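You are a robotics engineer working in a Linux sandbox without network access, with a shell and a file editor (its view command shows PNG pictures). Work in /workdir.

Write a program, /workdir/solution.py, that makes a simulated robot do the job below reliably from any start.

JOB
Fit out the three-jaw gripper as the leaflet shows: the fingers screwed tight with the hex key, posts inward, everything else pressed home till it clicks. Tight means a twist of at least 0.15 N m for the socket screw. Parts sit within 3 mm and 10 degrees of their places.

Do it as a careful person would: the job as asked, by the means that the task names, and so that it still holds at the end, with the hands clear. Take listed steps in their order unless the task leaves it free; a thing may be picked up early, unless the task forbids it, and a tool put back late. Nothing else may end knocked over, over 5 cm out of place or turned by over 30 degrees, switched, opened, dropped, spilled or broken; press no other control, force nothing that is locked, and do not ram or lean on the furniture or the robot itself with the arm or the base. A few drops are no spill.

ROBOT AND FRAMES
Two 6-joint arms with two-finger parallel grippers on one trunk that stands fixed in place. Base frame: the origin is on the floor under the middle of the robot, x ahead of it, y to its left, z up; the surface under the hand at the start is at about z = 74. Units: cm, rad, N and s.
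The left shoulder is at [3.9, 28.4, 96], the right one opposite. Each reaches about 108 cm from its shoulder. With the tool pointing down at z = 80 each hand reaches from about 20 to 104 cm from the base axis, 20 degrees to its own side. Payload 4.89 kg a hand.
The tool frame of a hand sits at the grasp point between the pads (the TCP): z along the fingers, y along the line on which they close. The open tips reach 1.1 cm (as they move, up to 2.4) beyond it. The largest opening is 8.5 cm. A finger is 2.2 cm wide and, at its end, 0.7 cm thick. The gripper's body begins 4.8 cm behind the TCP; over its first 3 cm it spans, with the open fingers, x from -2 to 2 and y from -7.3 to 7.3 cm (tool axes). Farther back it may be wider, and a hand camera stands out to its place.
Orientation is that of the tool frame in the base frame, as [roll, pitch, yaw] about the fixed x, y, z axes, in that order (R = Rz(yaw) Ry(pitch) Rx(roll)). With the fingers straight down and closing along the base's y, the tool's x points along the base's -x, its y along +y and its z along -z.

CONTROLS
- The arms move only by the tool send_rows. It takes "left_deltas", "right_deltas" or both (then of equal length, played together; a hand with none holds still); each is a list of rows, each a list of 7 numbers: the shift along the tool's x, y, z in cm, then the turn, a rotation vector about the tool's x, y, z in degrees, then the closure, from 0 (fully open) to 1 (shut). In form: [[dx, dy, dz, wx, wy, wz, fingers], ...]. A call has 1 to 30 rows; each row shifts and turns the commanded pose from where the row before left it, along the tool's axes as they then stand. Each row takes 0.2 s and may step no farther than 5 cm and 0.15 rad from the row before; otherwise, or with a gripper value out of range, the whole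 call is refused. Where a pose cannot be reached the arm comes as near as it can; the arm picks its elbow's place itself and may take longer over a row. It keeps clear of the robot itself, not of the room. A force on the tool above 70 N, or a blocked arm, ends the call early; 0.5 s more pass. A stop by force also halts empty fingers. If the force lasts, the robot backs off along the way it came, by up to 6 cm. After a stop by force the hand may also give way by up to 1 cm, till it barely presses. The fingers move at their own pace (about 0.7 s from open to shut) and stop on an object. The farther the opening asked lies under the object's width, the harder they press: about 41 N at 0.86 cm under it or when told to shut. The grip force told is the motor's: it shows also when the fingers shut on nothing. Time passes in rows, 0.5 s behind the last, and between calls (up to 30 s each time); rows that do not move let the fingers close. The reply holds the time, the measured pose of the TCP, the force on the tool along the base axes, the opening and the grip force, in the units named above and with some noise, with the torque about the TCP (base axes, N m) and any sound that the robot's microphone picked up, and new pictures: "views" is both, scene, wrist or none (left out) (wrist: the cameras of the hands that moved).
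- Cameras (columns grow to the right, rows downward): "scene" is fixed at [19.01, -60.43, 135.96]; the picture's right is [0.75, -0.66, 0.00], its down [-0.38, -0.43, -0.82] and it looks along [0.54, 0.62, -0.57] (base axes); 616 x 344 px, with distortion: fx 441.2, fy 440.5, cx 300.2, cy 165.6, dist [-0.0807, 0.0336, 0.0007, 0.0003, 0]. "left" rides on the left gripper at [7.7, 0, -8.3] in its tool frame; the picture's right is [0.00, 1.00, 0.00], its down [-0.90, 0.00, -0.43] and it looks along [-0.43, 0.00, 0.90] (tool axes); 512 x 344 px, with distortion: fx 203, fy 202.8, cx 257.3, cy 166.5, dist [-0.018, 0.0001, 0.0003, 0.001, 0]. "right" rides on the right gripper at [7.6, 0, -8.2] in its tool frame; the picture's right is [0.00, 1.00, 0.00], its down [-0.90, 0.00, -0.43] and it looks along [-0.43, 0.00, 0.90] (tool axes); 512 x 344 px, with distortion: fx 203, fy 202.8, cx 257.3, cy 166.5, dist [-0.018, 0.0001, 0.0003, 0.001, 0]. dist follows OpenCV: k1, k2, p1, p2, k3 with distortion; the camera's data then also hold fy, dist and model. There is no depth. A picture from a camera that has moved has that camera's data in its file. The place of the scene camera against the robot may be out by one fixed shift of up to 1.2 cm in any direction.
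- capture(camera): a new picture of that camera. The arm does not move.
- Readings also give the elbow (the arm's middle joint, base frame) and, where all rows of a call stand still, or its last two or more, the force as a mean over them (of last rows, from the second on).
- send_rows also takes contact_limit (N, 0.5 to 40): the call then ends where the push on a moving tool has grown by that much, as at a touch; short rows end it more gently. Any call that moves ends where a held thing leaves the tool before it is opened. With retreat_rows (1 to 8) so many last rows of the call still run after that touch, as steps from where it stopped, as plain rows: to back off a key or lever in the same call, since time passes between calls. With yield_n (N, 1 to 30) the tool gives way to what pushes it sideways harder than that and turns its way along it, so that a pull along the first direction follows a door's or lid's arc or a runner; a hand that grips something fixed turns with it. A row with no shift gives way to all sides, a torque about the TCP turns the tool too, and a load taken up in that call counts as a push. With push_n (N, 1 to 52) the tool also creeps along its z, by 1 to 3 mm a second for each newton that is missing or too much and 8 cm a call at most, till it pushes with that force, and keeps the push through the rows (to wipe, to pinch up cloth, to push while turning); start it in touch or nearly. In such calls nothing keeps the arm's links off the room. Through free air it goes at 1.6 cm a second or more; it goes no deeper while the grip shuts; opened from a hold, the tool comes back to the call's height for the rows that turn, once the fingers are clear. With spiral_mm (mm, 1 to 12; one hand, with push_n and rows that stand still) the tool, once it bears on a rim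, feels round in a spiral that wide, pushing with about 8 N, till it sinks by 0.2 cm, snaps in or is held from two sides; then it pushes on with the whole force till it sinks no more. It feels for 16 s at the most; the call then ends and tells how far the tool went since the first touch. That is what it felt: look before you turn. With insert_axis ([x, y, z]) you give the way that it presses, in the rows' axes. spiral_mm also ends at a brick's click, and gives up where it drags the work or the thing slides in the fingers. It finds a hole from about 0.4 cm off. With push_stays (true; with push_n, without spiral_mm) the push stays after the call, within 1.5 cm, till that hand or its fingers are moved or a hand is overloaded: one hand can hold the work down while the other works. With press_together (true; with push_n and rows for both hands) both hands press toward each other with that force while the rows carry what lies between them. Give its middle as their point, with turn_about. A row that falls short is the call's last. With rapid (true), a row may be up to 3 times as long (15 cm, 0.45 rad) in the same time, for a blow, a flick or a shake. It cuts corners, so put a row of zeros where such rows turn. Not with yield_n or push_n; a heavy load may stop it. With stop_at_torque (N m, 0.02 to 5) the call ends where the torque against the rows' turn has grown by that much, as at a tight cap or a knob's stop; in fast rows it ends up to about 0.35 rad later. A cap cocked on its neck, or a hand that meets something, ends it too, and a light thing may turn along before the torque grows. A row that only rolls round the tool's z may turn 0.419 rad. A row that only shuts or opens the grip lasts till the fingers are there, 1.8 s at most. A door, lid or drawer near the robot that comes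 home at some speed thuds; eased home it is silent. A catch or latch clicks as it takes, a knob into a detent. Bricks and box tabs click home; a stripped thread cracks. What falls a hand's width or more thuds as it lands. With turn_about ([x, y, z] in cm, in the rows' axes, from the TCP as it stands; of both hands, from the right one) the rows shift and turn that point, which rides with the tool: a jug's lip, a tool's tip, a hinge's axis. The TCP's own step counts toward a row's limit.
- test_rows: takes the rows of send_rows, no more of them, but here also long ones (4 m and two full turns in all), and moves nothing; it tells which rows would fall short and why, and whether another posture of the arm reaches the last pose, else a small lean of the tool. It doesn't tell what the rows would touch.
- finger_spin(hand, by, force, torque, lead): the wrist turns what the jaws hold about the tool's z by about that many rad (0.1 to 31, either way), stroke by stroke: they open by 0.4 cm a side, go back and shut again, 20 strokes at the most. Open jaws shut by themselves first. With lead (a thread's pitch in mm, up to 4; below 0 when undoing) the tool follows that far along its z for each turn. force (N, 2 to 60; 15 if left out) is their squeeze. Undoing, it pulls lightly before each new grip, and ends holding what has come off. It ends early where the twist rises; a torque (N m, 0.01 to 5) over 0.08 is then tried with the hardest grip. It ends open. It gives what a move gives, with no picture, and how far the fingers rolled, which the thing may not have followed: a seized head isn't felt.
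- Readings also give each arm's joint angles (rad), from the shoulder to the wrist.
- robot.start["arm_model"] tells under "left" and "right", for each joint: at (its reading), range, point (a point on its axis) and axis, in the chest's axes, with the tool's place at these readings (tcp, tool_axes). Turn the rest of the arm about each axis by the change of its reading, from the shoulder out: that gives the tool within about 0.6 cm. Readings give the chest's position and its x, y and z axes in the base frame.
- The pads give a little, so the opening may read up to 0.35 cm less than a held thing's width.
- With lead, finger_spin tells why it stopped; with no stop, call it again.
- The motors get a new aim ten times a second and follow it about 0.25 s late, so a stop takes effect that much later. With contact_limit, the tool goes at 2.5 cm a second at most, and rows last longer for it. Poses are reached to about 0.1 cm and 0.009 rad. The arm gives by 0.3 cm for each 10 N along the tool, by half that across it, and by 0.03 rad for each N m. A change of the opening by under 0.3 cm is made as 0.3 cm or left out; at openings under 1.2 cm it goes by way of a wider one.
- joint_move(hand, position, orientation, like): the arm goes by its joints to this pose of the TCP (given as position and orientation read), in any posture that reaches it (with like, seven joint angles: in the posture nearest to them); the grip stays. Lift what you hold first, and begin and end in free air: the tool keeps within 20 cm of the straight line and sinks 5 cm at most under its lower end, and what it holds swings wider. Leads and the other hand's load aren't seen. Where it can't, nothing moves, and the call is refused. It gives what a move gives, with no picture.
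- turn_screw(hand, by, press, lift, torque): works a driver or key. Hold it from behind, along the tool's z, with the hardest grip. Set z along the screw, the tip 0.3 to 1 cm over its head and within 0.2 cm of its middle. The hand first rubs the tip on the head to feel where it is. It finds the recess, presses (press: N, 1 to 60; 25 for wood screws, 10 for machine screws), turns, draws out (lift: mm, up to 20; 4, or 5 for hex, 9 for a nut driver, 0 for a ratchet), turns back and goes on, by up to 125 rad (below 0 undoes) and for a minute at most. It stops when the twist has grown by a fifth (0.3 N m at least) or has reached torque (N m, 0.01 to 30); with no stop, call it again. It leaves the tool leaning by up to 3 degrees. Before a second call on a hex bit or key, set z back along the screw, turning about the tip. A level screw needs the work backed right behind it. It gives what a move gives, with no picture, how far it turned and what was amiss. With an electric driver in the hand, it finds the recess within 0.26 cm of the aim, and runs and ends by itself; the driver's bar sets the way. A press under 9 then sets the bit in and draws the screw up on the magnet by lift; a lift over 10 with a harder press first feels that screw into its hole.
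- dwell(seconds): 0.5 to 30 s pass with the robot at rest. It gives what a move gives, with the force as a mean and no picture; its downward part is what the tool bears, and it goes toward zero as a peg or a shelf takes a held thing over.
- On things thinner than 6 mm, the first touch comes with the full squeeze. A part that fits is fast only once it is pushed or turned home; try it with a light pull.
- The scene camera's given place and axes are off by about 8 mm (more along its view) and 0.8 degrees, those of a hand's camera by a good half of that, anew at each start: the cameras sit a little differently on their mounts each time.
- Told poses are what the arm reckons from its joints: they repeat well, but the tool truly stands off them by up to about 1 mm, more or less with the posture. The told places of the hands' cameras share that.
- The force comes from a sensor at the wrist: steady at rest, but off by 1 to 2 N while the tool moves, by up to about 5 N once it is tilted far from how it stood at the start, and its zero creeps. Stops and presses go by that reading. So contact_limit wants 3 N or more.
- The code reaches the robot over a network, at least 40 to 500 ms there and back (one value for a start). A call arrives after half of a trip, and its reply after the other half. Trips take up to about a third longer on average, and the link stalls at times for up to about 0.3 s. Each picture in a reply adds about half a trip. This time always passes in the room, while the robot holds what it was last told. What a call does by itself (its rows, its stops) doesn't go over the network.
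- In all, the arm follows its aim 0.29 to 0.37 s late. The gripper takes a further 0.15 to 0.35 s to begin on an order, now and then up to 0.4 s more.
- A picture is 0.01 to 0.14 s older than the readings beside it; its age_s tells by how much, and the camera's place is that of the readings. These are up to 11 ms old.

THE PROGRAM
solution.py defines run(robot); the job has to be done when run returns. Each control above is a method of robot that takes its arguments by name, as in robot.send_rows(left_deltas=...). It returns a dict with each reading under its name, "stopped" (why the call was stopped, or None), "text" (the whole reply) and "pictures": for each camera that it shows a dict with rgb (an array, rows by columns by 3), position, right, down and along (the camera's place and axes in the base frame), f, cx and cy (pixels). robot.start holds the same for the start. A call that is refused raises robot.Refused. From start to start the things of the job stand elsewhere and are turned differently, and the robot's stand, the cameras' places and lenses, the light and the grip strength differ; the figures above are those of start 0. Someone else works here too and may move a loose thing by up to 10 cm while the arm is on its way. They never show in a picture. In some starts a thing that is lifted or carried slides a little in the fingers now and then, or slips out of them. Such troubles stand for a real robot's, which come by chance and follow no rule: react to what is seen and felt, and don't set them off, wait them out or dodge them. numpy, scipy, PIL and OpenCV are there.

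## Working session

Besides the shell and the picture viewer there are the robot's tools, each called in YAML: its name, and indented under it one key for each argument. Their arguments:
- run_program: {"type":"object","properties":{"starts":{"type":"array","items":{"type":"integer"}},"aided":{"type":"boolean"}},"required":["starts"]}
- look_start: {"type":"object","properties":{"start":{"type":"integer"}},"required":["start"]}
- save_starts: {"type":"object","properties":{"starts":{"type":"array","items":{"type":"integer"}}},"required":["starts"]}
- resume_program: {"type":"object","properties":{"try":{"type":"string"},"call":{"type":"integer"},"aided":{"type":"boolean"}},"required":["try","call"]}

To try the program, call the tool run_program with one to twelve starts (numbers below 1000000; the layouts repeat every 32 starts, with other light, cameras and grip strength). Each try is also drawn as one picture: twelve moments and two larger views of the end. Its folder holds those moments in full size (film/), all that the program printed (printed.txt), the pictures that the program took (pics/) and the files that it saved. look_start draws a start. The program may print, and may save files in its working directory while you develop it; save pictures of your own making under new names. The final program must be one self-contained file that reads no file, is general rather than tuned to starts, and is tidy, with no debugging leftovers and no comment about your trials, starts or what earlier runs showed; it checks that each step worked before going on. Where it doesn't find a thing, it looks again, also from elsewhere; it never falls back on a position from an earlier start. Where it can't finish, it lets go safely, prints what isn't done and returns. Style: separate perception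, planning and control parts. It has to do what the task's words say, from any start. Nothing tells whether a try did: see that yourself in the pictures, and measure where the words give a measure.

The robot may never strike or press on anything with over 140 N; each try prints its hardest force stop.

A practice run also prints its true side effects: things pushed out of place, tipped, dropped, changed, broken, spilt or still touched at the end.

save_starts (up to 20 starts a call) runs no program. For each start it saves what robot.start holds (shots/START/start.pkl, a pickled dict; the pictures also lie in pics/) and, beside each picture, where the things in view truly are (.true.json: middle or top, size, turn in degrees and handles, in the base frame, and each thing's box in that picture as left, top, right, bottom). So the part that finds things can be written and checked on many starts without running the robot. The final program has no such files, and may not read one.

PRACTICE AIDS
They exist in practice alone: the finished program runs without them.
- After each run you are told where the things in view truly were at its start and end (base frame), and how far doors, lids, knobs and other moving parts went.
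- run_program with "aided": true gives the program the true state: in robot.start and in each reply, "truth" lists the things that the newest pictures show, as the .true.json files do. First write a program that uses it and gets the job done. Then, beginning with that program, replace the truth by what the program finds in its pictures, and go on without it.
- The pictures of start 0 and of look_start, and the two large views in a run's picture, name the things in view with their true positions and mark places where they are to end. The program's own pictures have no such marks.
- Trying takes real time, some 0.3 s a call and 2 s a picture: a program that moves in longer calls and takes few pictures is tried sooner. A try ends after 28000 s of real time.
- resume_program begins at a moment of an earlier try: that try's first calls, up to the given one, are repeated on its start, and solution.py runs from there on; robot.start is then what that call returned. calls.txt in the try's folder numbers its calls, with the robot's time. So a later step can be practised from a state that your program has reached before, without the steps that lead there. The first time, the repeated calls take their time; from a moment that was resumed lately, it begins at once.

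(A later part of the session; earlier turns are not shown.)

run_program:
  starts: [128,129,130,131,132,133,135,136,137,138,139,141]
  aided: false

```text
start 128: the program ran to its end; ended at 1521 s after 594 calls; force stops 0; side effects: none; picture: runs/031_start128/film.png
truly, at the start (base frame, cm): gripper finger middle [73.0, -39.4, 76.3], turned 14.0 degrees; gripper finger middle [73.0, -16.1, 76.3], turned -17.0 degrees; gripper finger middle [58.5, -26.2, 76.3], turned 130.0 degrees; brass pusher middle [66.4, -23.1, 75.2], turned -150.0 degrees; blue air coupling middle [84.1, 9.4, 74.8], turned -94.0 degrees; red air coupling middle [57.0, 10.0, 74.8], turned 86.0 degrees; dowel pin middle [64.7, 4.4, 75.3], turned -147.0 degrees; dowel pin middle [58.1, -2.8, 74.5], turned -54.0 degrees; dowel pin middle [83.5, 28.5, 74.5], turned -64.0 degrees; socket screw middle [78.3, 29.7, 74.5], turned 176.0 degrees; socket screw middle [82.6, 19.6, 74.5], turned 158.0 degrees; socket screw middle [56.8, -11.7, 74.5], turned -162.0 degrees; orange finger pad middle [69.8, 7.3, 74.9], turned 59.0 degrees; orange finger pad middle [68.6, -34.7, 74.9], turned 163.0 degrees; orange finger pad middle [81.2, -14.3, 74.9], turned -61.0 degrees; tee-handle hex key middle [75.4, -26.2, 79.5], turned -25.0 degrees
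truly, at the end (base frame, cm): gripper finger middle [70.3, 0.9, 83.7], turned 120.0 degrees; gripper finger middle [77.0, -3.0, 83.7], turned -6.0 degrees; gripper finger middle [70.2, -6.8, 83.7], turned -118.0 degrees; brass pusher middle [72.5, -3.0, 81.9], turned -120.0 degrees; blue air coupling middle [64.6, -0.6, 78.6], turned 75.0 degrees; red air coupling middle [64.6, -5.4, 78.6], turned 109.0 degrees; dowel pin middle [77.0, -3.0, 81.4], turned 116.0 degrees; dowel pin middle [70.3, 0.9, 81.3], turned 20.0 degrees; socket screw middle [69.5, -8.3, 81.9], turned 132.0 degrees; socket screw middle [78.6, -3.0, 81.9], turned 88.0 degrees; socket screw middle [69.5, 2.3, 81.9], turned -146.0 degrees; orange finger pad middle [75.4, -2.8, 85.6], turned 105.0 degrees; orange finger pad middle [71.0, -5.4, 85.6], turned -176.0 degrees; orange finger pad middle [71.1, -0.5, 85.6], turned -50.0 degrees; coupling holder middle [63.0, 20.8, 74.6], turned -90.0 degrees; tee-handle hex key middle [75.3, -26.1, 79.5], turned -25.0 degrees
The gripper is fitted out.

start 129: the program ran to its end; ended at 1484 s after 580 calls; force stops 0; side effects: none; picture: runs/031_start129/film.png
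truly, at the start (base frame, cm): gripper finger middle [63.8, -19.3, 76.3], turned -88.0 degrees; gripper finger middle [41.1, -13.3, 76.3], turned 75.0 degrees; gripper finger middle [49.4, -18.2, 76.3], turned -36.0 degrees; brass pusher middle [65.1, 35.0, 75.2], turned 171.0 degrees; blue air coupling middle [58.0, 7.9, 74.8], turned -128.0 degrees; red air coupling middle [45.7, 22.9, 74.8], turned -22.0 degrees; dowel pin middle [68.2, 9.3, 74.5], turned -159.0 degrees; dowel pin middle [72.3, -12.2, 74.5], turned 40.0 degrees; dowel pin middle [51.3, 8.8, 74.5], turned 154.0 degrees; socket screw middle [42.1, -4.6, 74.5], turned 126.0 degrees; socket screw middle [71.1, 22.2, 74.5], turned 141.0 degrees; socket screw middle [50.1, 30.6, 74.5], turned 110.0 degrees; orange finger pad middle [63.1, 9.0, 74.9], turned 130.0 degrees; orange finger pad middle [51.1, -27.3, 74.9], turned 112.0 degrees; orange finger pad middle [71.7, -28.8, 74.9], turned 113.0 degrees; screw holder middle [64.0, 18.5, 74.8], turned -90.0 degrees
truly, at the end (base frame, cm): gripper finger middle [67.1, -3.0, 83.7], turned 0.0 degrees; gripper finger middle [60.3, -6.9, 83.7], turned -120.0 degrees; gripper finger middle [60.3, 0.9, 83.7], turned 120.0 degrees; brass pusher middle [62.5, -3.0, 81.9], turned 119.0 degrees; blue air coupling middle [54.6, -0.6, 78.6], turned 74.0 degrees; red air coupling middle [54.6, -5.4, 78.6], turned 120.0 degrees; dowel pin middle [67.0, -3.0, 81.4], turned -152.0 degrees; socket screw middle [68.6, -3.0, 81.9], turned -100.0 degrees; socket screw middle [59.5, -8.3, 81.9], turned 142.0 degrees; socket screw middle [59.4, 2.3, 81.9], turned 47.0 degrees; orange finger pad middle [65.5, -3.0, 85.6], turned 179.0 degrees; orange finger pad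 middle [61.1, -5.5, 85.6], turned 120.0 degrees; orange finger pad middle [61.1, -0.5, 85.6], turned 144.0 degrees; tee-handle hex key middle [55.0, -37.6, 79.5], turned 35.0 degrees; key holder middle [55.0, -37.5, 76.2], turned -55.0 degrees; coupling holder middle [53.0, 20.8, 74.6], turned -90.0 degrees
The gripper is fitted out.

start 130: the program ran to its end; ended at 1493 s after 566 calls; force stops 0; side effects: none; picture: runs/031_start130/film.png
truly, at the start (base frame, cm): gripper finger middle [54.8, -10.6, 76.3], turned 149.0 degrees; gripper finger middle [38.9, -12.5, 76.3], turned 111.0 degrees; gripper finger middle [57.7, -21.4, 76.3], turned 106.0 degrees; brass pusher middle [35.3, 7.7, 75.2], turned 40.0 degrees; blue air coupling middle [49.3, 34.5, 74.8], turned 79.0 degrees; red air coupling middle [25.9, 20.1, 74.8], turned 13.0 degrees; dowel pin middle [29.3, 11.1, 74.5], turned 2.0 degrees; dowel pin middle [57.1, 39.7, 74.5], turned 67.0 degrees; dowel pin middle [56.9, -2.3, 74.5], turned 24.0 degrees; socket screw middle [51.7, 11.0, 74.5], turned 91.0 degrees; socket screw middle [57.9, 21.0, 74.5], turned 37.0 degrees; socket screw middle [25.4, 4.1, 74.5], turned 156.0 degrees; orange finger pad middle [52.7, -24.4, 74.9], turned 167.0 degrees; orange finger pad middle [48.9, -23.7, 74.9], turned 5.0 degrees; orange finger pad middle [46.1, -17.1, 74.9], turned 174.0 degrees; tee-handle hex key middle [41.5, -35.3, 79.5], turned 3.0 degrees
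truly, at the end (base frame, cm): gripper finger middle [45.3, 5.9, 83.7], turned 120.0 degrees; gripper finger middle [45.3, -1.9, 83.7], turned -118.0 degrees; gripper finger middle [52.0, 2.0, 83.7], turned 0.0 degrees; brass pusher middle [47.5, 2.0, 81.9], turned -131.0 degrees; blue air coupling middle [39.6, 4.4, 78.6], turned 80.0 degrees; red air coupling middle [39.6, -0.4, 78.6], turned 118.0 degrees; socket screw middle [53.6, 2.0, 81.9], turned -134.0 degrees; socket screw middle [44.5, -3.3, 81.9], turned 108.0 degrees; socket screw middle [44.5, 7.3, 81.9], turned 161.0 degrees; orange finger pad middle [46.1, 4.6, 85.6], turned -160.0 degrees; orange finger pad middle [50.4, 2.1, 85.6], turned 30.0 degrees; orange finger pad middle [46.0, -0.5, 85.6], turned -169.0 degrees; tee-handle hex key middle [41.7, -35.3, 79.5], turned 3.0 degrees; key holder middle [41.5, -35.3, 76.2], turned -87.0 degrees; screw holder middle [49.0, 23.5, 74.8], turned -90.0 degrees; coupling holder middle [38.0, 25.8, 74.6], turned -90.0 degrees
Trouble: the fingers did not close on the red coupling
The gripper is fitted out.

start 131: the program ran to its end; ended at 1570 s after 611 calls; force stops 0; side effects: none; picture: runs/031_start131/film.png
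truly, at the start (base frame, cm): gripper finger middle [65.9, -11.6, 76.3], turned -114.0 degrees; gripper finger middle [41.8, 2.2, 76.3], turned 41.0 degrees; gripper finger middle [51.8, -10.2, 76.3], turned -29.0 degrees; brass pusher middle [51.2, -19.1, 75.2], turned 131.0 degrees; blue air coupling middle [68.0, 35.5, 74.8], turned 173.0 degrees; red air coupling middle [56.4, 34.5, 74.8], turned 26.0 degrees; dowel pin middle [34.9, 6.8, 74.5], turned -88.0 degrees; dowel pin middle [67.1, 27.5, 74.5], turned -50.0 degrees; dowel pin middle [63.0, 37.2, 74.5], turned -160.0 degrees; socket screw middle [36.8, 20.5, 74.5], turned 94.0 degrees; socket screw middle [43.2, 15.5, 74.5], turned 137.0 degrees; socket screw middle [40.2, 24.9, 74.5], turned -5.0 degrees; orange finger pad middle [68.3, 8.7, 74.9], turned -150.0 degrees; orange finger pad middle [37.7, 11.6, 74.9], turned 9.0 degrees; orange finger pad middle [40.3, -15.2, 74.9], turned 26.0 degrees; screw holder middle [59.0, 23.5, 74.8], turned -90.0 degrees
truly, at the end (base frame, cm): gripper finger middle [62.0, 2.0, 83.7], turned -1.0 degrees; gripper finger middle [55.3, 5.9, 83.7], turned 119.0 degrees; gripper finger middle [55.2, -2.0, 83.7], turned -120.0 degrees; brass pusher middle [57.5, 2.0, 81.9], turned -120.0 degrees; blue air coupling middle [49.6, 4.4, 78.6], turned 76.0 degrees; red air coupling middle [49.6, -0.4, 78.6], turned 121.0 degrees; socket screw middle [54.5, 7.3, 81.9], turned -165.0 degrees; socket screw middle [63.6, 2.0, 81.9], turned 90.0 degrees; socket screw middle [54.5, -3.3, 81.9], turned 138.0 degrees; orange finger pad middle [60.4, 2.0, 85.6], turned 168.0 degrees; orange finger pad middle [56.0, 4.5, 85.6], turned 15.0 degrees; orange finger pad middle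 [56.0, -0.6, 85.6], turned 46.0 degrees; tee-handle hex key middle [54.2, -37.5, 79.5], turned 34.0 degrees; key holder middle [54.2, -37.5, 76.2], turned -56.0 degrees; coupling holder middle [48.0, 25.8, 74.6], turned -90.0 degrees; screw holder middle [59.0, 23.5, 74.8], turned -90.0 degrees
The gripper is fitted out.

start 132: the program ran to its end; ended at 2251 s after 806 calls; force stops 1, the hardest at 70 N; side effects: none; picture: runs/031_start132/film.png
truly, at the start (base frame, cm): gripper finger middle [57.8, -36.9, 76.3], turned -81.0 degrees; gripper finger middle [34.9, -18.4, 76.3], turned 176.0 degrees; gripper finger middle [34.7, -6.3, 76.3], turned -109.0 degrees; brass pusher middle [46.3, -15.3, 75.2], turned 106.0 degrees; blue air coupling middle [45.6, 34.2, 74.8], turned 76.0 degrees; red air coupling middle [38.1, 3.2, 74.8], turned -50.0 degrees; dowel pin middle [31.8, 29.3, 74.5], turned -73.0 degrees; dowel pin middle [46.5, 9.9, 74.5], turned 133.0 degrees; dowel pin middle [59.6, 3.4, 75.3], turned -90.0 degrees; socket screw middle [58.1, 33.0, 74.5], turned 89.0 degrees; socket screw middle [48.2, 28.6, 74.5], turned -9.0 degrees; socket screw middle [64.4, 24.0, 74.5], turned -107.0 degrees; orange finger pad middle [66.4, -31.1, 74.9], turned 175.0 degrees; orange finger pad middle [39.3, -4.0, 74.9], turned -123.0 degrees; orange finger pad middle [48.6, -32.4, 74.9], turned 152.0 degrees; tee-handle hex key middle [38.5, -28.9, 79.5], turned -28.0 degrees
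truly, at the end (base frame, cm): gripper finger middle [57.0, -3.0, 83.7], turned -3.0 degrees; gripper finger middle [50.2, -6.9, 83.7], turned -120.0 degrees; gripper finger middle [50.3, 0.9, 83.7], turned 119.0 degrees; brass pusher middle [52.5, -3.0, 81.9], turned 98.0 degrees; blue air coupling middle [44.6, -0.6, 78.6], turned 76.0 degrees; red air coupling middle [44.6, -5.4, 78.6], turned 122.0 degrees; dowel pin middle [57.0, -3.0, 81.3], turned -4.0 degrees; dowel pin middle [50.2, 0.9, 81.4], turned 90.0 degrees; socket screw middle [49.5, 2.3, 81.9], turned 9.0 degrees; socket screw middle [58.6, -3.0, 81.9], turned 99.0 degrees; socket screw middle [49.5, -8.3, 81.9], turned 159.0 degrees; orange finger pad middle [51.0, -0.5, 85.6], turned -180.0 degrees; orange finger pad middle [51.0, -5.5, 85.6], turned -114.0 degrees; orange finger pad middle [55.4, -2.9, 85.6], turned 144.0 degrees; tee-handle hex key middle [38.6, -28.9, 79.5], turned -27.0 degrees; coupling holder middle [43.0, 20.8, 74.6], turned -90.0 degrees
Trouble: a move was stopped (stopped in row 7 (left hand): the held thing left the tool; the commanded pose is now the measured one)
Trouble: the fingers did not close on the pusher
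Trouble: a move was stopped (stopped in row 14 (left hand): the held thing left the tool; the commanded pose is now the measured one)
Trouble: a move was stopped (stopped in row 23 (right hand): the held thing left the tool; the commanded pose is now the measured one)
Trouble: a move was stopped (stopped in row 3 (right hand): the held thing left the tool; the commanded pose is now the measured one)
Trouble: a move was stopped (stopped in row 10 (left hand): the held thing left the tool; the commanded pose is now the measured one)
Trouble: the screw slipped from the fingers
Trouble: a move was stopped (stopped in row 3 (left hand): the held thing left the tool; the commanded pose is now the measured one)
The gripper is fitted out.

start 133: the program ran to its end; ended at 1834 s after 684 calls; force stops 0; side effects: none; picture: runs/031_start133/film.png
truly, at the start (base frame, cm): gripper finger middle [63.0, -32.2, 76.3], turned 31.0 degrees; gripper finger middle [49.6, -16.6, 76.3], turned 167.0 degrees; gripper finger middle [62.3, -8.2, 76.3], turned 104.0 degrees; brass pusher middle [44.6, 11.4, 75.2], turned -68.0 degrees; blue air coupling middle [55.5, 22.4, 74.8], turned 37.0 degrees; red air coupling middle [80.2, 37.7, 74.8], turned -65.0 degrees; dowel pin middle [70.9, 26.8, 74.5], turned 51.0 degrees; dowel pin middle [71.9, -10.0, 74.5], turned -173.0 degrees; dowel pin middle [40.6, 35.6, 74.5], turned 94.0 degrees; socket screw middle [77.2, 31.1, 74.5], turned -126.0 degrees; socket screw middle [47.1, -6.5, 74.5], turned 157.0 degrees; socket screw middle [44.6, 4.7, 74.5], turned -93.0 degrees; orange finger pad middle [57.2, -8.8, 74.9], turned 139.0 degrees; orange finger pad middle [52.4, -9.9, 74.9], turned 14.0 degrees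; orange finger pad middle [70.3, -6.2, 74.9], turned -125.0 degrees; tee-handle hex key middle [50.9, -29.9, 79.5], turned 28.0 degrees
truly, at the end (base frame, cm): gripper finger middle [67.1, 7.0, 83.7], turned -1.0 degrees; gripper finger middle [60.3, 10.9, 83.7], turned 120.0 degrees; gripper finger middle [60.2, 3.1, 83.7], turned -120.0 degrees; brass pusher middle [62.5, 7.0, 81.9], turned 120.0 degrees; blue air coupling middle [54.6, 9.4, 78.6], turned 77.0 degrees; red air coupling middle [54.6, 4.6, 78.6], turned -152.0 degrees; socket screw middle [59.5, 1.7, 81.9], turned 106.0 degrees; socket screw middle [59.5, 12.3, 81.9], turned -153.0 degrees; socket screw middle [68.6, 7.0, 81.9], turned 80.0 degrees; orange finger pad middle [61.1, 9.5, 85.6], turned 146.0 degrees; orange finger pad middle [61.0, 4.5, 85.6], turned 19.0 degrees; orange finger pad middle [65.5, 7.0, 85.6], turned -112.0 degrees; tee-handle hex key middle [50.8, -30.0, 79.5], turned -151.0 degrees; coupling holder middle [53.0, 30.8, 74.6], turned -90.0 degrees; key holder middle [50.9, -29.9, 76.2], turned -62.0 degrees; screw holder middle [64.0, 28.5, 74.8], turned -90.0 degrees
Trouble: the fingers did not close on the red coupling
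Trouble: a move was stopped (stopped in row 2 (right hand): the held thing left the tool; the commanded pose is now the measured one)
Trouble: the finger slid down in the fingers
Trouble: a move was stopped (stopped in row 11 (right hand): the held thing left the tool; the commanded pose is now the measured one)
The gripper is fitted out.

start 135: the program ran to its end; ended at 1319 s after 533 calls; force stops 0; side effects: none; picture: runs/031_start135/film.png
truly, at the start (base frame, cm): gripper finger middle [27.3, 1.3, 76.3], turned -83.0 degrees; gripper finger middle [45.3, -15.1, 76.3], turned -65.0 degrees; gripper finger middle [50.6, -23.1, 76.3], turned -170.0 degrees; brass pusher middle [28.6, 25.3, 75.2], turned -44.0 degrees; blue air coupling middle [55.5, 35.9, 74.8], turned 146.0 degrees; red air coupling middle [33.1, 32.3, 74.8], turned -66.0 degrees; dowel pin middle [45.2, 10.5, 75.1], turned 109.0 degrees; dowel pin middle [49.2, -10.1, 74.5], turned -7.0 degrees; dowel pin middle [48.3, 34.1, 74.5], turned 45.0 degrees; socket screw middle [30.8, -4.2, 74.5], turned -150.0 degrees; socket screw middle [62.0, 29.1, 74.5], turned -36.0 degrees; socket screw middle [59.7, -14.0, 74.5], turned -14.0 degrees; orange finger pad middle [41.6, -25.5, 74.9], turned -129.0 degrees; orange finger pad middle [33.2, -9.1, 74.9], turned 38.0 degrees; orange finger pad middle [28.3, -12.3, 74.9], turned -132.0 degrees; tee-handle hex key middle [31.5, -24.6, 79.5], turned -11.0 degrees
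truly, at the end (base frame, cm): gripper finger middle [52.0, 2.0, 83.7], turned 0.0 degrees; gripper finger middle [45.3, -1.9, 83.7], turned -119.0 degrees; gripper finger middle [45.3, 5.9, 83.7], turned 120.0 degrees; brass pusher middle [47.5, 2.0, 81.9], turned 103.0 degrees; blue air coupling middle [39.6, 4.4, 78.6], turned 92.0 degrees; red air coupling middle [39.6, -0.4, 78.6], turned 109.0 degrees; socket screw middle [44.5, -3.3, 81.9], turned 123.0 degrees; orange finger pad middle [46.1, 4.5, 85.6], turned -140.0 degrees; orange finger pad middle [50.4, 2.0, 85.6], turned 40.0 degrees; orange finger pad middle [46.1, -0.5, 85.6], turned -132.0 degrees; screw holder middle [49.0, 23.5, 74.8], turned -90.0 degrees; coupling holder middle [38.0, 25.8, 74.6], turned -90.0 degrees; tee-handle hex key middle [31.5, -24.6, 79.5], turned -11.0 degrees; key holder middle [31.5, -24.6, 76.2], turned -101.0 degrees; stores carton middle [78.9, 32.8, 77.9], turned -87.0 degrees; stores carton middle [78.5, -46.3, 77.8], turned -91.0 degrees
The gripper is fitted out.

start 136: the program ran to its end; ended at 1691 s after 627 calls; force stops 0; side effects: none; picture: runs/031_start136/film.png
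truly, at the start (base frame, cm): gripper finger middle [53.6, -16.6, 76.3], turned -138.0 degrees; gripper finger middle [40.5, -35.4, 76.3], turned 15.0 degrees; gripper finger middle [44.5, -17.6, 76.3], turned 14.0 degrees; brass pusher middle [37.3, 27.4, 75.2], turned 175.0 degrees; blue air coupling middle [56.3, 32.4, 74.8], turned -98.0 degrees; red air coupling middle [42.3, -8.5, 74.8], turned -178.0 degrees; dowel pin middle [72.6, 25.6, 74.5], turned -150.0 degrees; dowel pin middle [61.7, -12.0, 74.9], turned -100.0 degrees; dowel pin middle [45.3, 4.1, 74.5], turned 176.0 degrees; socket screw middle [36.4, 7.2, 74.5], turned -138.0 degrees; socket screw middle [43.4, 15.0, 74.5], turned 51.0 degrees; socket screw middle [41.4, 3.9, 74.5], turned 108.0 degrees; orange finger pad middle [47.9, -24.7, 74.9], turned -142.0 degrees; orange finger pad middle [38.0, -4.9, 74.9], turned -101.0 degrees; orange finger pad middle [70.0, -28.2, 74.9], turned -47.0 degrees; tee-handle hex key middle [55.6, -25.1, 79.5], turned -2.0 degrees
truly, at the end (base frame, cm): gripper finger middle [55.2, 0.9, 83.7], turned 120.0 degrees; gripper finger middle [55.3, -6.9, 83.7], turned -120.0 degrees; gripper finger middle [62.0, -2.9, 83.7], turned 0.0 degrees; brass pusher middle [57.5, -3.0, 81.9], turned 121.0 degrees; blue air coupling middle [49.6, -0.6, 78.6], turned 89.0 degrees; red air coupling middle [49.6, -5.4, 78.6], turned -70.0 degrees; dowel pin middle [62.0, -3.0, 81.4], turned -49.0 degrees; socket screw middle [54.5, 2.3, 81.9], turned 165.0 degrees; socket screw middle [54.5, -8.3, 81.9], turned 124.0 degrees; socket screw middle [63.6, -3.0, 81.9], turned 92.0 degrees; orange finger pad middle [56.1, -5.5, 85.6], turned -131.0 degrees; orange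 finger pad middle [60.4, -2.9, 85.6], turned -105.0 degrees; orange finger pad middle [56.0, -0.4, 85.6], turned -57.0 degrees; tee-handle hex key middle [55.5, -25.1, 79.5], turned -2.0 degrees; coupling holder middle [48.0, 20.8, 74.6], turned -90.0 degrees; screw holder middle [59.0, 18.5, 74.8], turned -90.0 degrees
The gripper is fitted out.

start 137: the program ran to its end; ended at 1523 s after 572 calls; force stops 0; side effects: none; picture: runs/031_start137/film.png
truly, at the start (base frame, cm): gripper finger middle [46.8, -29.1, 76.3], turned -93.0 degrees; gripper finger middle [56.6, -38.2, 76.3], turned 24.0 degrees; gripper finger middle [43.7, -22.0, 76.3], turned 160.0 degrees; brass pusher middle [32.6, -13.8, 75.2], turned 133.0 degrees; blue air coupling middle [39.8, -15.0, 74.8], turned 33.0 degrees; red air coupling middle [56.0, 15.9, 74.8], turned -97.0 degrees; dowel pin middle [30.4, 10.8, 74.5], turned 92.0 degrees; dowel pin middle [57.5, 32.9, 74.5], turned -9.0 degrees; dowel pin middle [48.7, -14.1, 74.5], turned 94.0 degrees; socket screw middle [62.1, 27.1, 74.5], turned 123.0 degrees; socket screw middle [53.7, -16.5, 74.5], turned 110.0 degrees; socket screw middle [38.6, -9.8, 75.3], turned 59.0 degrees; orange finger pad middle [31.2, -19.0, 74.9], turned 162.0 degrees; orange finger pad middle [57.2, -10.6, 74.9], turned -104.0 degrees; orange finger pad middle [46.8, -15.8, 74.9], turned 13.0 degrees; screw holder middle [49.0, 18.5, 74.8], turned -90.0 degrees
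truly, at the end (base frame, cm): gripper finger middle [45.2, 0.9, 83.7], turned 120.0 degrees; gripper finger middle [52.1, -3.0, 83.7], turned 0.0 degrees; gripper finger middle [45.3, -6.9, 83.7], turned -120.0 degrees; brass pusher middle [47.5, -3.0, 81.9], turned -120.0 degrees; blue air coupling middle [39.6, -0.6, 78.6], turned -121.0 degrees; red air coupling middle [39.6, -5.4, 78.6], turned 113.0 degrees; socket screw middle [44.5, -8.3, 81.9], turned 110.0 degrees; socket screw middle [53.6, -3.0, 81.9], turned -109.0 degrees; socket screw middle [44.4, 2.3, 81.9], turned -130.0 degrees; orange finger pad middle [46.1, -5.5, 85.6], turned -176.0 degrees; tee-handle hex key middle [38.4, -37.7, 79.5], turned -4.0 degrees; key holder middle [38.5, -37.7, 76.2], turned -94.0 degrees; screw holder middle [49.0, 18.5, 74.8], turned -90.0 degrees; coupling holder middle [38.0, 20.8, 74.6], turned -90.0 degrees; stores carton middle [79.2, 44.0, 78.9], turned -88.0 degrees; stores carton middle [78.9, 27.8, 77.9], turned -87.0 degrees
Trouble: a move was stopped (stopped in row 24 (left hand): the held thing left the tool; the commanded pose is now the measured one)
The gripper is fitted out.

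start 138: the program ran to its end; ended at 1603 s after 601 calls; force stops 0; side effects: none; picture: runs/031_start138/film.png
truly, at the start (base frame, cm): gripper finger middle [55.4, -21.2, 76.3], turned 151.0 degrees; gripper finger middle [67.0, -28.4, 76.3], turned 73.0 degrees; gripper finger middle [35.5, -18.8, 76.3], turned 123.0 degrees; brass pusher middle [32.0, 34.8, 75.2], turned -125.0 degrees; blue air coupling middle [37.6, 7.5, 74.8], turned 177.0 degrees; red air coupling middle [46.4, 39.3, 74.8], turned 99.0 degrees; dowel pin middle [37.1, 34.9, 74.5], turned -82.0 degrees; dowel pin middle [68.3, 31.8, 74.5], turned 68.0 degrees; dowel pin middle [34.6, 1.1, 74.5], turned -26.0 degrees; socket screw middle [56.0, 10.8, 74.9], turned 38.0 degrees; socket screw middle [31.0, 11.4, 74.5], turned -151.0 degrees; socket screw middle [51.6, 14.1, 74.5], turned -72.0 degrees; orange finger pad middle [41.9, -12.7, 74.9], turned 7.0 degrees; orange finger pad middle [34.6, -11.9, 74.9], turned -53.0 degrees; orange finger pad middle [67.2, -36.8, 74.9], turned 176.0 degrees; tee-handle hex key middle [49.4, -30.5, 79.5], turned -4.0 degrees
truly, at the end (base frame, cm): gripper finger middle [50.3, -1.9, 83.7], turned -120.0 degrees; gripper finger middle [50.3, 5.9, 83.7], turned 124.0 degrees; gripper finger middle [57.0, 2.1, 83.7], turned 0.0 degrees; brass pusher middle [52.5, 2.0, 81.9], turned -138.0 degrees; blue air coupling middle [44.6, 4.4, 78.6], turned 73.0 degrees; red air coupling middle [44.6, -0.4, 78.6], turned 121.0 degrees; dowel pin middle [50.2, 5.9, 81.4], turned 124.0 degrees; socket screw middle [49.4, 7.3, 81.9], turned -177.0 degrees; socket screw middle [58.6, 2.0, 81.9], turned 107.0 degrees; socket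 screw middle [49.5, -3.3, 81.9], turned 110.0 degrees; orange finger pad middle [55.4, 2.1, 85.6], turned 10.0 degrees; orange finger pad middle [51.2, 4.5, 85.6], turned -45.0 degrees; orange finger pad middle [51.1, -0.5, 85.6], turned -138.0 degrees; tee-handle hex key middle [49.6, -30.6, 79.5], turned -3.0 degrees; coupling holder middle [43.0, 25.8, 74.6], turned -90.0 degrees; screw holder middle [54.0, 23.5, 74.8], turned -90.0 degrees
Trouble: the fingers did not close on the pusher
The gripper is fitted out.

start 139: the program ran to its end; ended at 1560 s after 573 calls; force stops 0; side effects: none; picture: runs/031_start139/film.png
truly, at the start (base frame, cm): gripper finger middle [49.3, -15.8, 76.3], turned -126.0 degrees; gripper finger middle [41.4, -26.2, 76.3], turned -121.0 degrees; gripper finger middle [34.0, -26.6, 76.3], turned -154.0 degrees; brass pusher middle [47.9, 33.8, 75.2], turned -79.0 degrees; blue air coupling middle [33.5, -6.1, 74.8], turned 21.0 degrees; red air coupling middle [29.0, 9.2, 74.8], turned -110.0 degrees; dowel pin middle [36.6, 35.5, 74.5], turned -42.0 degrees; dowel pin middle [56.1, 13.6, 74.5], turned -23.0 degrees; dowel pin middle [37.3, -18.6, 74.5], turned 130.0 degrees; socket screw middle [60.8, -4.9, 74.5], turned 32.0 degrees; socket screw middle [38.3, 29.6, 74.5], turned 56.0 degrees; socket screw middle [25.7, -2.1, 74.5], turned -156.0 degrees; orange finger pad middle [55.5, -21.4, 74.9], turned 26.0 degrees; orange finger pad middle [59.9, 5.3, 74.9], turned 24.0 degrees; orange finger pad middle [26.4, -11.7, 74.9], turned -95.0 degrees; gripper leaflet middle [73.9, -3.1, 87.3], turned -87.0 degrees
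truly, at the end (base frame, cm): gripper finger middle [52.0, -3.0, 83.7], turned 0.0 degrees; gripper finger middle [45.3, 0.9, 83.7], turned 120.0 degrees; gripper finger middle [45.3, -6.9, 83.7], turned -120.0 degrees; brass pusher middle [47.5, -3.0, 81.9], turned 121.0 degrees; dowel pin middle [45.2, 0.9, 81.3], turned -40.0 degrees; dowel pin middle [52.0, -3.0, 81.4], turned -86.0 degrees; socket screw middle [44.5, 2.3, 81.9], turned -166.0 degrees; socket screw middle [53.6, -3.0, 81.9], turned -102.0 degrees; orange finger pad middle [46.1, -5.5, 85.6], turned 39.0 degrees; orange finger pad middle [50.4, -3.0, 85.6], turned 15.0 degrees; tee-handle hex key middle [43.9, -38.1, 79.5], turned -32.0 degrees; key holder middle [43.9, -38.2, 76.2], turned -122.0 degrees; screw holder middle [49.0, 18.5, 74.8], turned -90.0 degrees; coupling holder middle [38.0, 20.8, 74.6], turned -90.0 degrees; stores carton middle [79.2, 44.0, 78.9], turned -88.0 degrees; stores carton middle [78.9, 27.8, 77.9], turned -87.0 degrees
The gripper is fitted out.

start 141: the program ran to its end; ended at 2484 s after 875 calls; force stops 0; side effects: none; picture: runs/031_start141/film.png
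truly, at the start (base frame, cm): gripper finger middle [48.4, -19.5, 76.3], turned -69.0 degrees; gripper finger middle [29.5, -20.2, 76.3], turned -180.0 degrees; gripper finger middle [40.8, -16.6, 76.3], turned -121.0 degrees; brass pusher middle [51.3, 32.2, 75.2], turned 54.0 degrees; blue air coupling middle [39.2, 37.5, 74.8], turned 31.0 degrees; red air coupling middle [45.9, 7.5, 74.8], turned 2.0 degrees; dowel pin middle [27.9, -6.7, 74.5], turned 143.0 degrees; dowel pin middle [61.8, 28.7, 74.5], turned -172.0 degrees; dowel pin middle [56.5, 22.4, 74.5], turned -135.0 degrees; socket screw middle [29.1, -1.7, 74.5], turned 106.0 degrees; socket screw middle [33.8, 3.7, 74.5], turned 81.0 degrees; socket screw middle [54.9, -16.2, 74.5], turned 111.0 degrees; orange finger pad middle [33.7, -2.7, 74.9], turned 173.0 degrees; orange finger pad middle [50.1, -40.5, 74.9], turned -6.0 degrees; orange finger pad middle [31.7, -14.7, 74.9], turned 155.0 degrees; gripper leaflet middle [73.1, -4.1, 87.3], turned -81.0 degrees
truly, at the end (base frame, cm): gripper finger middle [52.0, -3.0, 83.7], turned 1.0 degrees; gripper finger middle [45.2, -7.0, 83.7], turned -120.0 degrees; red air coupling middle [39.6, -5.4, 78.6], turned 134.0 degrees; orange finger pad middle [21.9, -27.3, 74.9], turned 27.0 degrees; tee-handle hex key middle [36.8, -33.9, 79.5], turned -10.0 degrees; key holder middle [36.9, -33.9, 76.2], turned -101.0 degrees; stores carton middle [79.2, 44.0, 78.9], turned -88.0 degrees; stores carton middle [78.5, -51.3, 77.8], turned -91.0 degrees; stores carton middle [79.9, -34.8, 78.4], turned -95.0 degrees
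Trouble: the fingers did not close on the pusher
Trouble: a move was stopped (stopped in row 6 (right hand): the held thing left the tool; the commanded pose is now the measured one)
Trouble: a move was stopped (stopped in row 11 (right hand): the held thing left the tool; the commanded pose is now the measured one)
Trouble: the pad slid down in the fingers
Trouble: a move was stopped (stopped in row 10 (right hand): the held thing left the tool; the commanded pose is now the measured one)
Trouble: the fingers did not close on the pad
Trouble: an arm does not get where it should
Trouble: an arm does not get where it should
Trouble: an arm does not get where it should
Trouble: an arm does not get where it should
Trouble: an arm does not get where it should
Trouble: an arm does not get where it should
Trouble: an arm does not get where it should
Trouble: an arm does not get where it should
Trouble: an arm does not get where it should
Not done: mount pad 3, draw the hands back
```

```bash
cd /workdir; ls runs/031_start141 runs/031_start141/film; ls runs/031_start141/pics | tail -5; tail -n 100 runs/031_start141/calls.txt | cut -c1-260
```

```text
runs/031_start141:
calls.txt
film
film.png
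pics
printed.txt
solution.py

runs/031_start141/film:
00_0s.png
01_82s.png
02_141s.png
03_230s.png
04_383s.png
05_588s.png
06_828s.png
07_1080s.png
08_1332s.png
09_1644s.png
10_2029s.png
11_2484s.png
934_left.png
935_left.json
935_left.png
936_left.json
936_left.png
776 2133.1 s send_rows
777 2135.6 s send_rows
778 2138.2 s send_rows
779 2140.7 s send_rows
780 2143.5 s send_rows
781 2147.6 s send_rows
782 2149.8 s send_rows
783 2152.0 s send_rows
784 2154.2 s send_rows
785 2171.1 s send_rows
786 2175.4 s send_rows
787 2176.4 s send_rows
788 2177.4 s send_rows
789 2178.6 s send_rows
790 2182.9 s send_rows
791 2185.5 s send_rows
792 2188.1 s send_rows
793 2190.6 s send_rows
794 2193.4 s send_rows
795 2197.4 s send_rows
796 2199.7 s send_rows
797 2201.9 s send_rows
798 2204.2 s send_rows
799 2221.0 s send_rows
800 2225.0 s send_rows
801 2225.9 s send_rows
802 2226.9 s send_rows
803 2228.1 s send_rows
804 2232.5 s send_rows
805 2234.9 s send_rows
806 2237.6 s send_rows
807 2240.0 s send_rows
808 2243.1 s send_rows
809 2247.1 s send_rows
810 2249.3 s send_rows
811 2251.5 s send_rows
812 2254.9 s send_rows
813 2270.2 s send_rows
814 2274.6 s send_rows
815 2275.6 s send_rows
816 2276.5 s send_rows
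817 2277.7 s send_rows
818 2282.7 s send_rows
819 2285.1 s send_rows
820 2287.9 s send_rows
821 2290.3 s send_rows
822 2293.2 s send_rows
823 2297.2 s send_rows
824 2299.4 s send_rows
825 2301.6 s send_rows
826 2303.8 s send_rows
827 2318.6 s send_rows
828 2322.5 s send_rows
829 2323.4 s send_rows
830 2324.4 s send_rows
831 2325.6 s send_rows
832 2330.6 s send_rows
833 2333.0 s send_rows
834 2335.7 s send_rows
835 2338.1 s send_rows
836 2341.0 s send_rows
837 2344.9 s send_rows
838 2348.4 s send_rows
839 2350.7 s send_rows
840 2352.9 s send_rows
841 2366.8 s send_rows
842 2370.5 s send_rows
843 2371.5 s send_rows
844 2372.4 s send_rows
845 2373.6 s send_rows
846 2378.8 s send_rows
847 2381.2 s send_rows
848 2384.1 s send_rows
849 2386.5 s send_rows
850 2389.3 s send_rows
851 2393.3 s send_rows
852 2395.5 s send_rows
853 2397.7 s send_rows
854 2400.0 s send_rows
855 2417.5 s send_rows
856 2422.1 s send_rows
857 2423.0 s send_rows
858 2424.0 s send_rows
859 2425.2 s send_rows
860 2430.3 s send_rows
861 2432.8 s send_rows
862 2435.4 s send_rows
863 2438.8 s send_rows
864 2442.6 s send_rows
865 2444.0 s send_rows
866 2447.9 s send_rows
867 2450.2 s send_rows
868 2452.4 s send_rows
869 2454.6 s send_rows
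870 2471.9 s send_rows
871 2476.6 s send_rows
872 2477.6 s send_rows
873 2478.5 s send_rows
874 2479.7 s send_rows
875 2484.1 s send_rows
```

View /workdir/runs/031_start141/film.png

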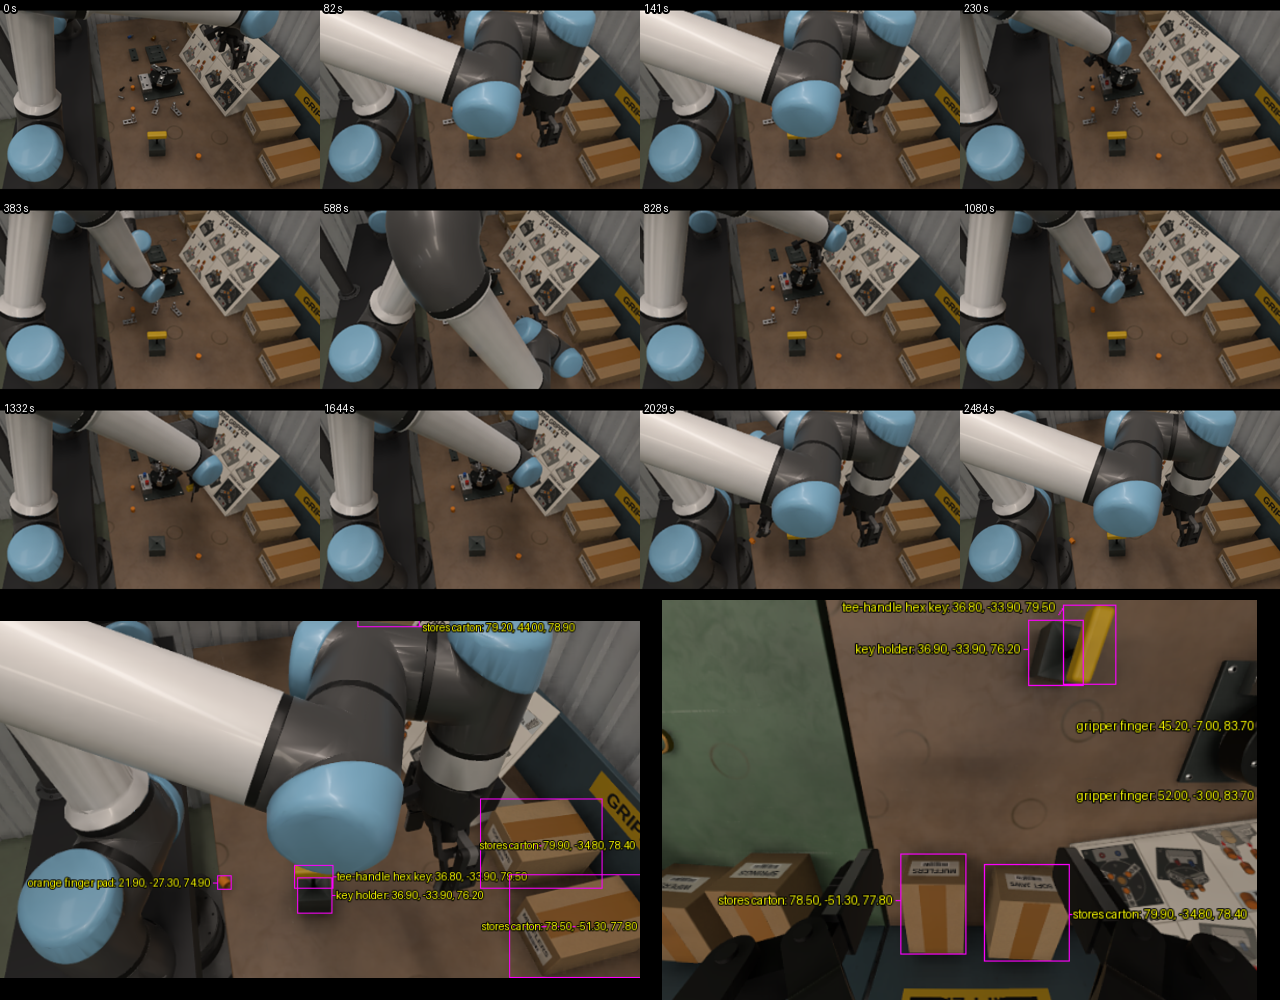

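```bash
cd /workdir; cat dev_src/x_rec.py; cat dev_src/x_dev.py | head -80; ls dev_src; grep -l test_rows dev_src/* *.py; ls runs/031_start141/pics | awk -F_ '{print $1}' | uniq | tail -150 | tr '\n' ' '
```

```text
import pickle, time, traceback
LOG = open('log.txt', 'w')
def log(*a): LOG.write(' '.join(map(str, a)) + '\n'); LOG.flush()
class Recorder:
    def __init__(s, robot):
        s.r = robot; s.start = robot.start; s.Refused = robot.Refused; s.n = 0; s.tag = ''; s.file = open('data.pkl', 'wb'); s.npic = 0
        s.keep(robot.start); s.truth = robot.start.get('truth')
    def keep(s, r):
        if r.get('pictures'):
            pickle.dump((s.tag, s.n, r), s.file); s.file.flush(); s.npic += 1
            s.truth = r.get('truth')
    def __getattr__(s, name):
        def call(**kw):
            r = getattr(s.r, name)(**kw); s.n += 1
            hs = [h for h in SIDE if h + '_deltas' in kw or kw.get('hand') == h]
            opt = {k: v for k, v in kw.items() if not k.endswith('_deltas') and v != 'none'}
            t = f"#{s.n} {name if name != 'send_rows' else ''} t={r.get('clock')} {opt}"
            for h in hs:
                if h + '_position' in r:
                    R = Rotation.from_euler('xyz', r[h + '_orientation']).as_matrix(); le, ya = lean_and_yaw(h, Pose(r[h + '_position'], R))
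                    t += f" | {h[0]}[{len(kw.get(h + '_deltas', []))}] {r[h + '_position']} lean{np.round(le[:2], 1).tolist()} yaw{ya:.1f} F{r[h + '_wrist_force']} Tz{r[h + '_torque'][2]} g{r[h + '_finger_gap']}/{r[h + '_gripper_force']}"
            extra = [l[:230] for l in r.get('text', '').split('\n') if not l.startswith(('stops so far', 'clock', 'left', 'right', 'chest', 'picture')) and l.strip()]
            if r.get('pictures'): t += f' PIC{s.npic}'
            log(t, ('\n      >> ' + ' / '.join(extra)) if extra else '')
            s.keep(r)
            return r
        return call
NAME = {'key': KEY, 'blue': BLUE, 'red': RED, 'pusher': PUSHER, 'pad': PAD, 'finger': FINGER, 'pin': PIN, 'screw': SCREW}
def kind_of(t):
    w = t['name'].split(); return NAME.get(w[-1]) or (NAME.get(w[0]) if w[-1] == 'coupling' else None)
def print(*a): log('PRINT', *a)
class Dev(Job):
    def true(s, kind, p):
        c = [t for t in s.robot.truth or [] if kind_of(t) is (KEY if kind is LOOSE_KEY else kind)]
        return min(c, key=lambda t: norm(vec(*t['centre']) - p)) if c else None
    def tell(s, tag, kind, p):
        t = s.true(kind, p)
        log('TRUE', tag, kind.name, np.round(s.bench.frame.local(p), 1), *(('err', np.round(p - t['centre'], 2), 'yaw', t['yaw'], 'tilt', t['tilt']) if t else ('unseen',)))
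    def sight(s, part, hand, pose):
        s.robot.tag = 'sight ' + part.kind.name
        same = super().sight(part, hand, pose); s.tell(f'sight same={same} q={part.quality:.2f} {part.posture} head={heading(part.axis):.0f}', part.kind, part.pose.p); return same
    def peek(s, hand, tag):
        s.robot.tag = tag; s.hands.reply = dict(s.hands.reply); s.robot.capture(camera=hand)
    def hand_over(s, giver):
        h = super().hand_over(giver); kind, held = s.held[h]; s.peek(h, 'in hand ' + kind.name); P = s.hands.pose(h); t = s.true(kind, P.p)
        log('HELD', kind.name, t and (np.round(P.local(vec(*t['centre'])) - held.p, 2), t['tilt'])); return h
    def press_home(s, hand, kind, place, R):
        proud = super().press_home(hand, kind, place, R); s.peek(hand, 'mounted ' + kind.name); s.tell(f'pressed proud={proud:.2f}', kind, (s.bench.frame @ place).p); return proud
    def mount(s, kind, place):
        log('=====', kind.name); super().mount(kind, place)
    def take_stock(s, views):
        ok = super().take_stock(views); log('STOCK', ok, ' '.join(f"{p.kind.name[:3]}{p.quality * 100:.0f}{'' if p.usable else p.posture}" for p in s.bench.parts)); return ok
    def search(s):
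        s.robot.tag = 'search'; super().search()
    def get_bearings(s):
        s.robot.tag = 'bearings'; super().get_bearings()
        log('FRAME', {h: f.p.round(2) for h, f in s.bench.fixtures.items()})
        pickle.dump({h: (f.p, f.R, s.hands.mount[h].p, s.hands.mount[h].R, 1) for h, f in s.bench.fixtures.items()}, open('cal.pkl', 'wb'))
    def gauge_key(s, hand):
        s.robot.tag = 'gauge'; super().gauge_key(hand); log('TIP', (s.held[hand][1] @ KEY_TIP).round(2).tolist())
    def drive(s, hand, place):
        r = super().drive(hand, place); log('DRIVE', r[0], round(r[1], 2)); return r
    def tighten(s, place):
        log('===== tighten'); super().tighten(place); s.peek(first(s.held), 'tight'); s.tell('tight', SCREW, (s.bench.frame @ place).p)
    def stand_key(s, hand):
        log('===== key back'); s.robot.tag = 'holder'; super().stand_key(hand)
    def lay_down(s, hand):
        kind, held = s.held[hand]; log('LAY', kind.name, 'off', round(float(lean_to_lay(kind, held.R)[1]))); super().lay_down(hand)
    def close_on(s, grip):
        log('GRIP', grip.hand, grip.part.kind.name, grip.part.posture, 'ready', grip.ready, 'held', grip.held.p.round(2), 'w', round(grip.width, 2), round(grip.opening, 2)); super().close_on(grip)
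    def recover(s):
        log('===== recover'); super().recover()
x_all.py
x_collect.py
x_dev.py
x_drop.py
x_job.py
x_key.py
x_reach.py
x_rec.py
x_state.py
x_top.py
x_top2.py
dev_src/x_reach.py
270 271 274 302 313 339 355 371 387 411 414 437 448 471 478 479 480 481 484 485 486 487 489 504 548 592 602 606 611 612 618 644 648 653 654 661 688 692 698 717 733 750 756 757 758 759 761 762 763 764 766 776 778 779 780 782 783 784 785 787 794 795 796 797 799 800 801 802 803 811 812 813 814 816 817 818 819 820 825 826 827 828 830 831 832 833 834 839 840 842 843 845 846 847 848 849 854 855 856 857 859 860 861 862 863 868 869 870 871 873 874 876 877 878 883 884 885 886 888 889 890 891 892 897 898 899 900 902 903 904 905 906 912 913 914 915 917 918 919 920 921 926 927 928 929 932 933 934 935 936 
```

```bash
cd /workdir; cat runs/031_start141/pics/936_left.json; echo; cat runs/031_start132/printed.txt; grep -n -v "send_rows$" runs/031_start132/calls.txt | head
```

```text
{"position": [20.21, -25.85, 100.29], "right": [0.697, 0.717, 0.0064], "down": [0.6959, -0.6786, 0.2352], "along": [0.1729, -0.1595, -0.9719], "f": 203.0, "cx": 257.3, "cy": 166.5, "fy": 202.8, "dist": [-0.018, 0.0001, 0.0003, 0.001, 0], "model": "radial", "age_s": 0.042}
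Trouble: a move was stopped (stopped in row 7 (left hand): the held thing left the tool; the commanded pose is now the measured one)
Trouble: the fingers did not close on the pusher
Trouble: a move was stopped (stopped in row 14 (left hand): the held thing left the tool; the commanded pose is now the measured one)
Trouble: a move was stopped (stopped in row 23 (right hand): the held thing left the tool; the commanded pose is now the measured one)
Trouble: a move was stopped (stopped in row 3 (right hand): the held thing left the tool; the commanded pose is now the measured one)
Trouble: a move was stopped (stopped in row 10 (left hand): the held thing left the tool; the commanded pose is now the measured one)
Trouble: the screw slipped from the fingers
Trouble: a move was stopped (stopped in row 3 (left hand): the held thing left the tool; the commanded pose is now the measured one)
The gripper is fitted out.
```

```bash
cd /workdir; cat dev_src/x_reach.py; cat dev_src/x_all.py; for r in runs/*; do if grep -q test_rows $r/calls.txt 2>/dev/null; then echo $r; fi; done
```

```text
def run(robot):
    robot = Recorder(robot); H = Hands(robot)
    H.move({h: [PARK[h]] for h in SIDE}); log(H.reply['left_elbow'], H.reply['left_position'])
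    first = True
    for h in ['left']:
        for x in (20, 23, 26, 30):
            line = ''
            for y in (-10, -4, 2, 8, 14, 20, 26, 32, 38, 44):
                p = vec(x, y, 76.5); s = ''
                for dy in (0, 90, -90, 150):
                    Q = Pose(p, tool(free_yaw(h, p) + dy))
                    rows = rows_along(h, [H.aim[h], Q.at_height(94), Q], 12)
                    r = robot.r.test_rows(**{h + '_deltas': [[*map(float, q), 0.5] for q in rows[:30]]})
                    t = r['text']
                    s += '.' if 'short' not in t and 'not' not in t else 'X'
                    if first or (s[-1] == 'X' and dy == 0): log(x, y, dy, len(rows), t[:300]); first = False
                line += f' {y}:{s}'
            log('ROW', x, line)
def run(robot):
    robot = Recorder(robot); job = Dev(robot); t0 = time.time()
    try: left = job.work(); log('LEFT', left); __builtins__['print']('left', len(left)) if isinstance(__builtins__, dict) else None
    except Exception: log(traceback.format_exc())
    finally: log('real', time.time() - t0, 'cpu', time.process_time())
runs/006_start27
runs/017_start2
```

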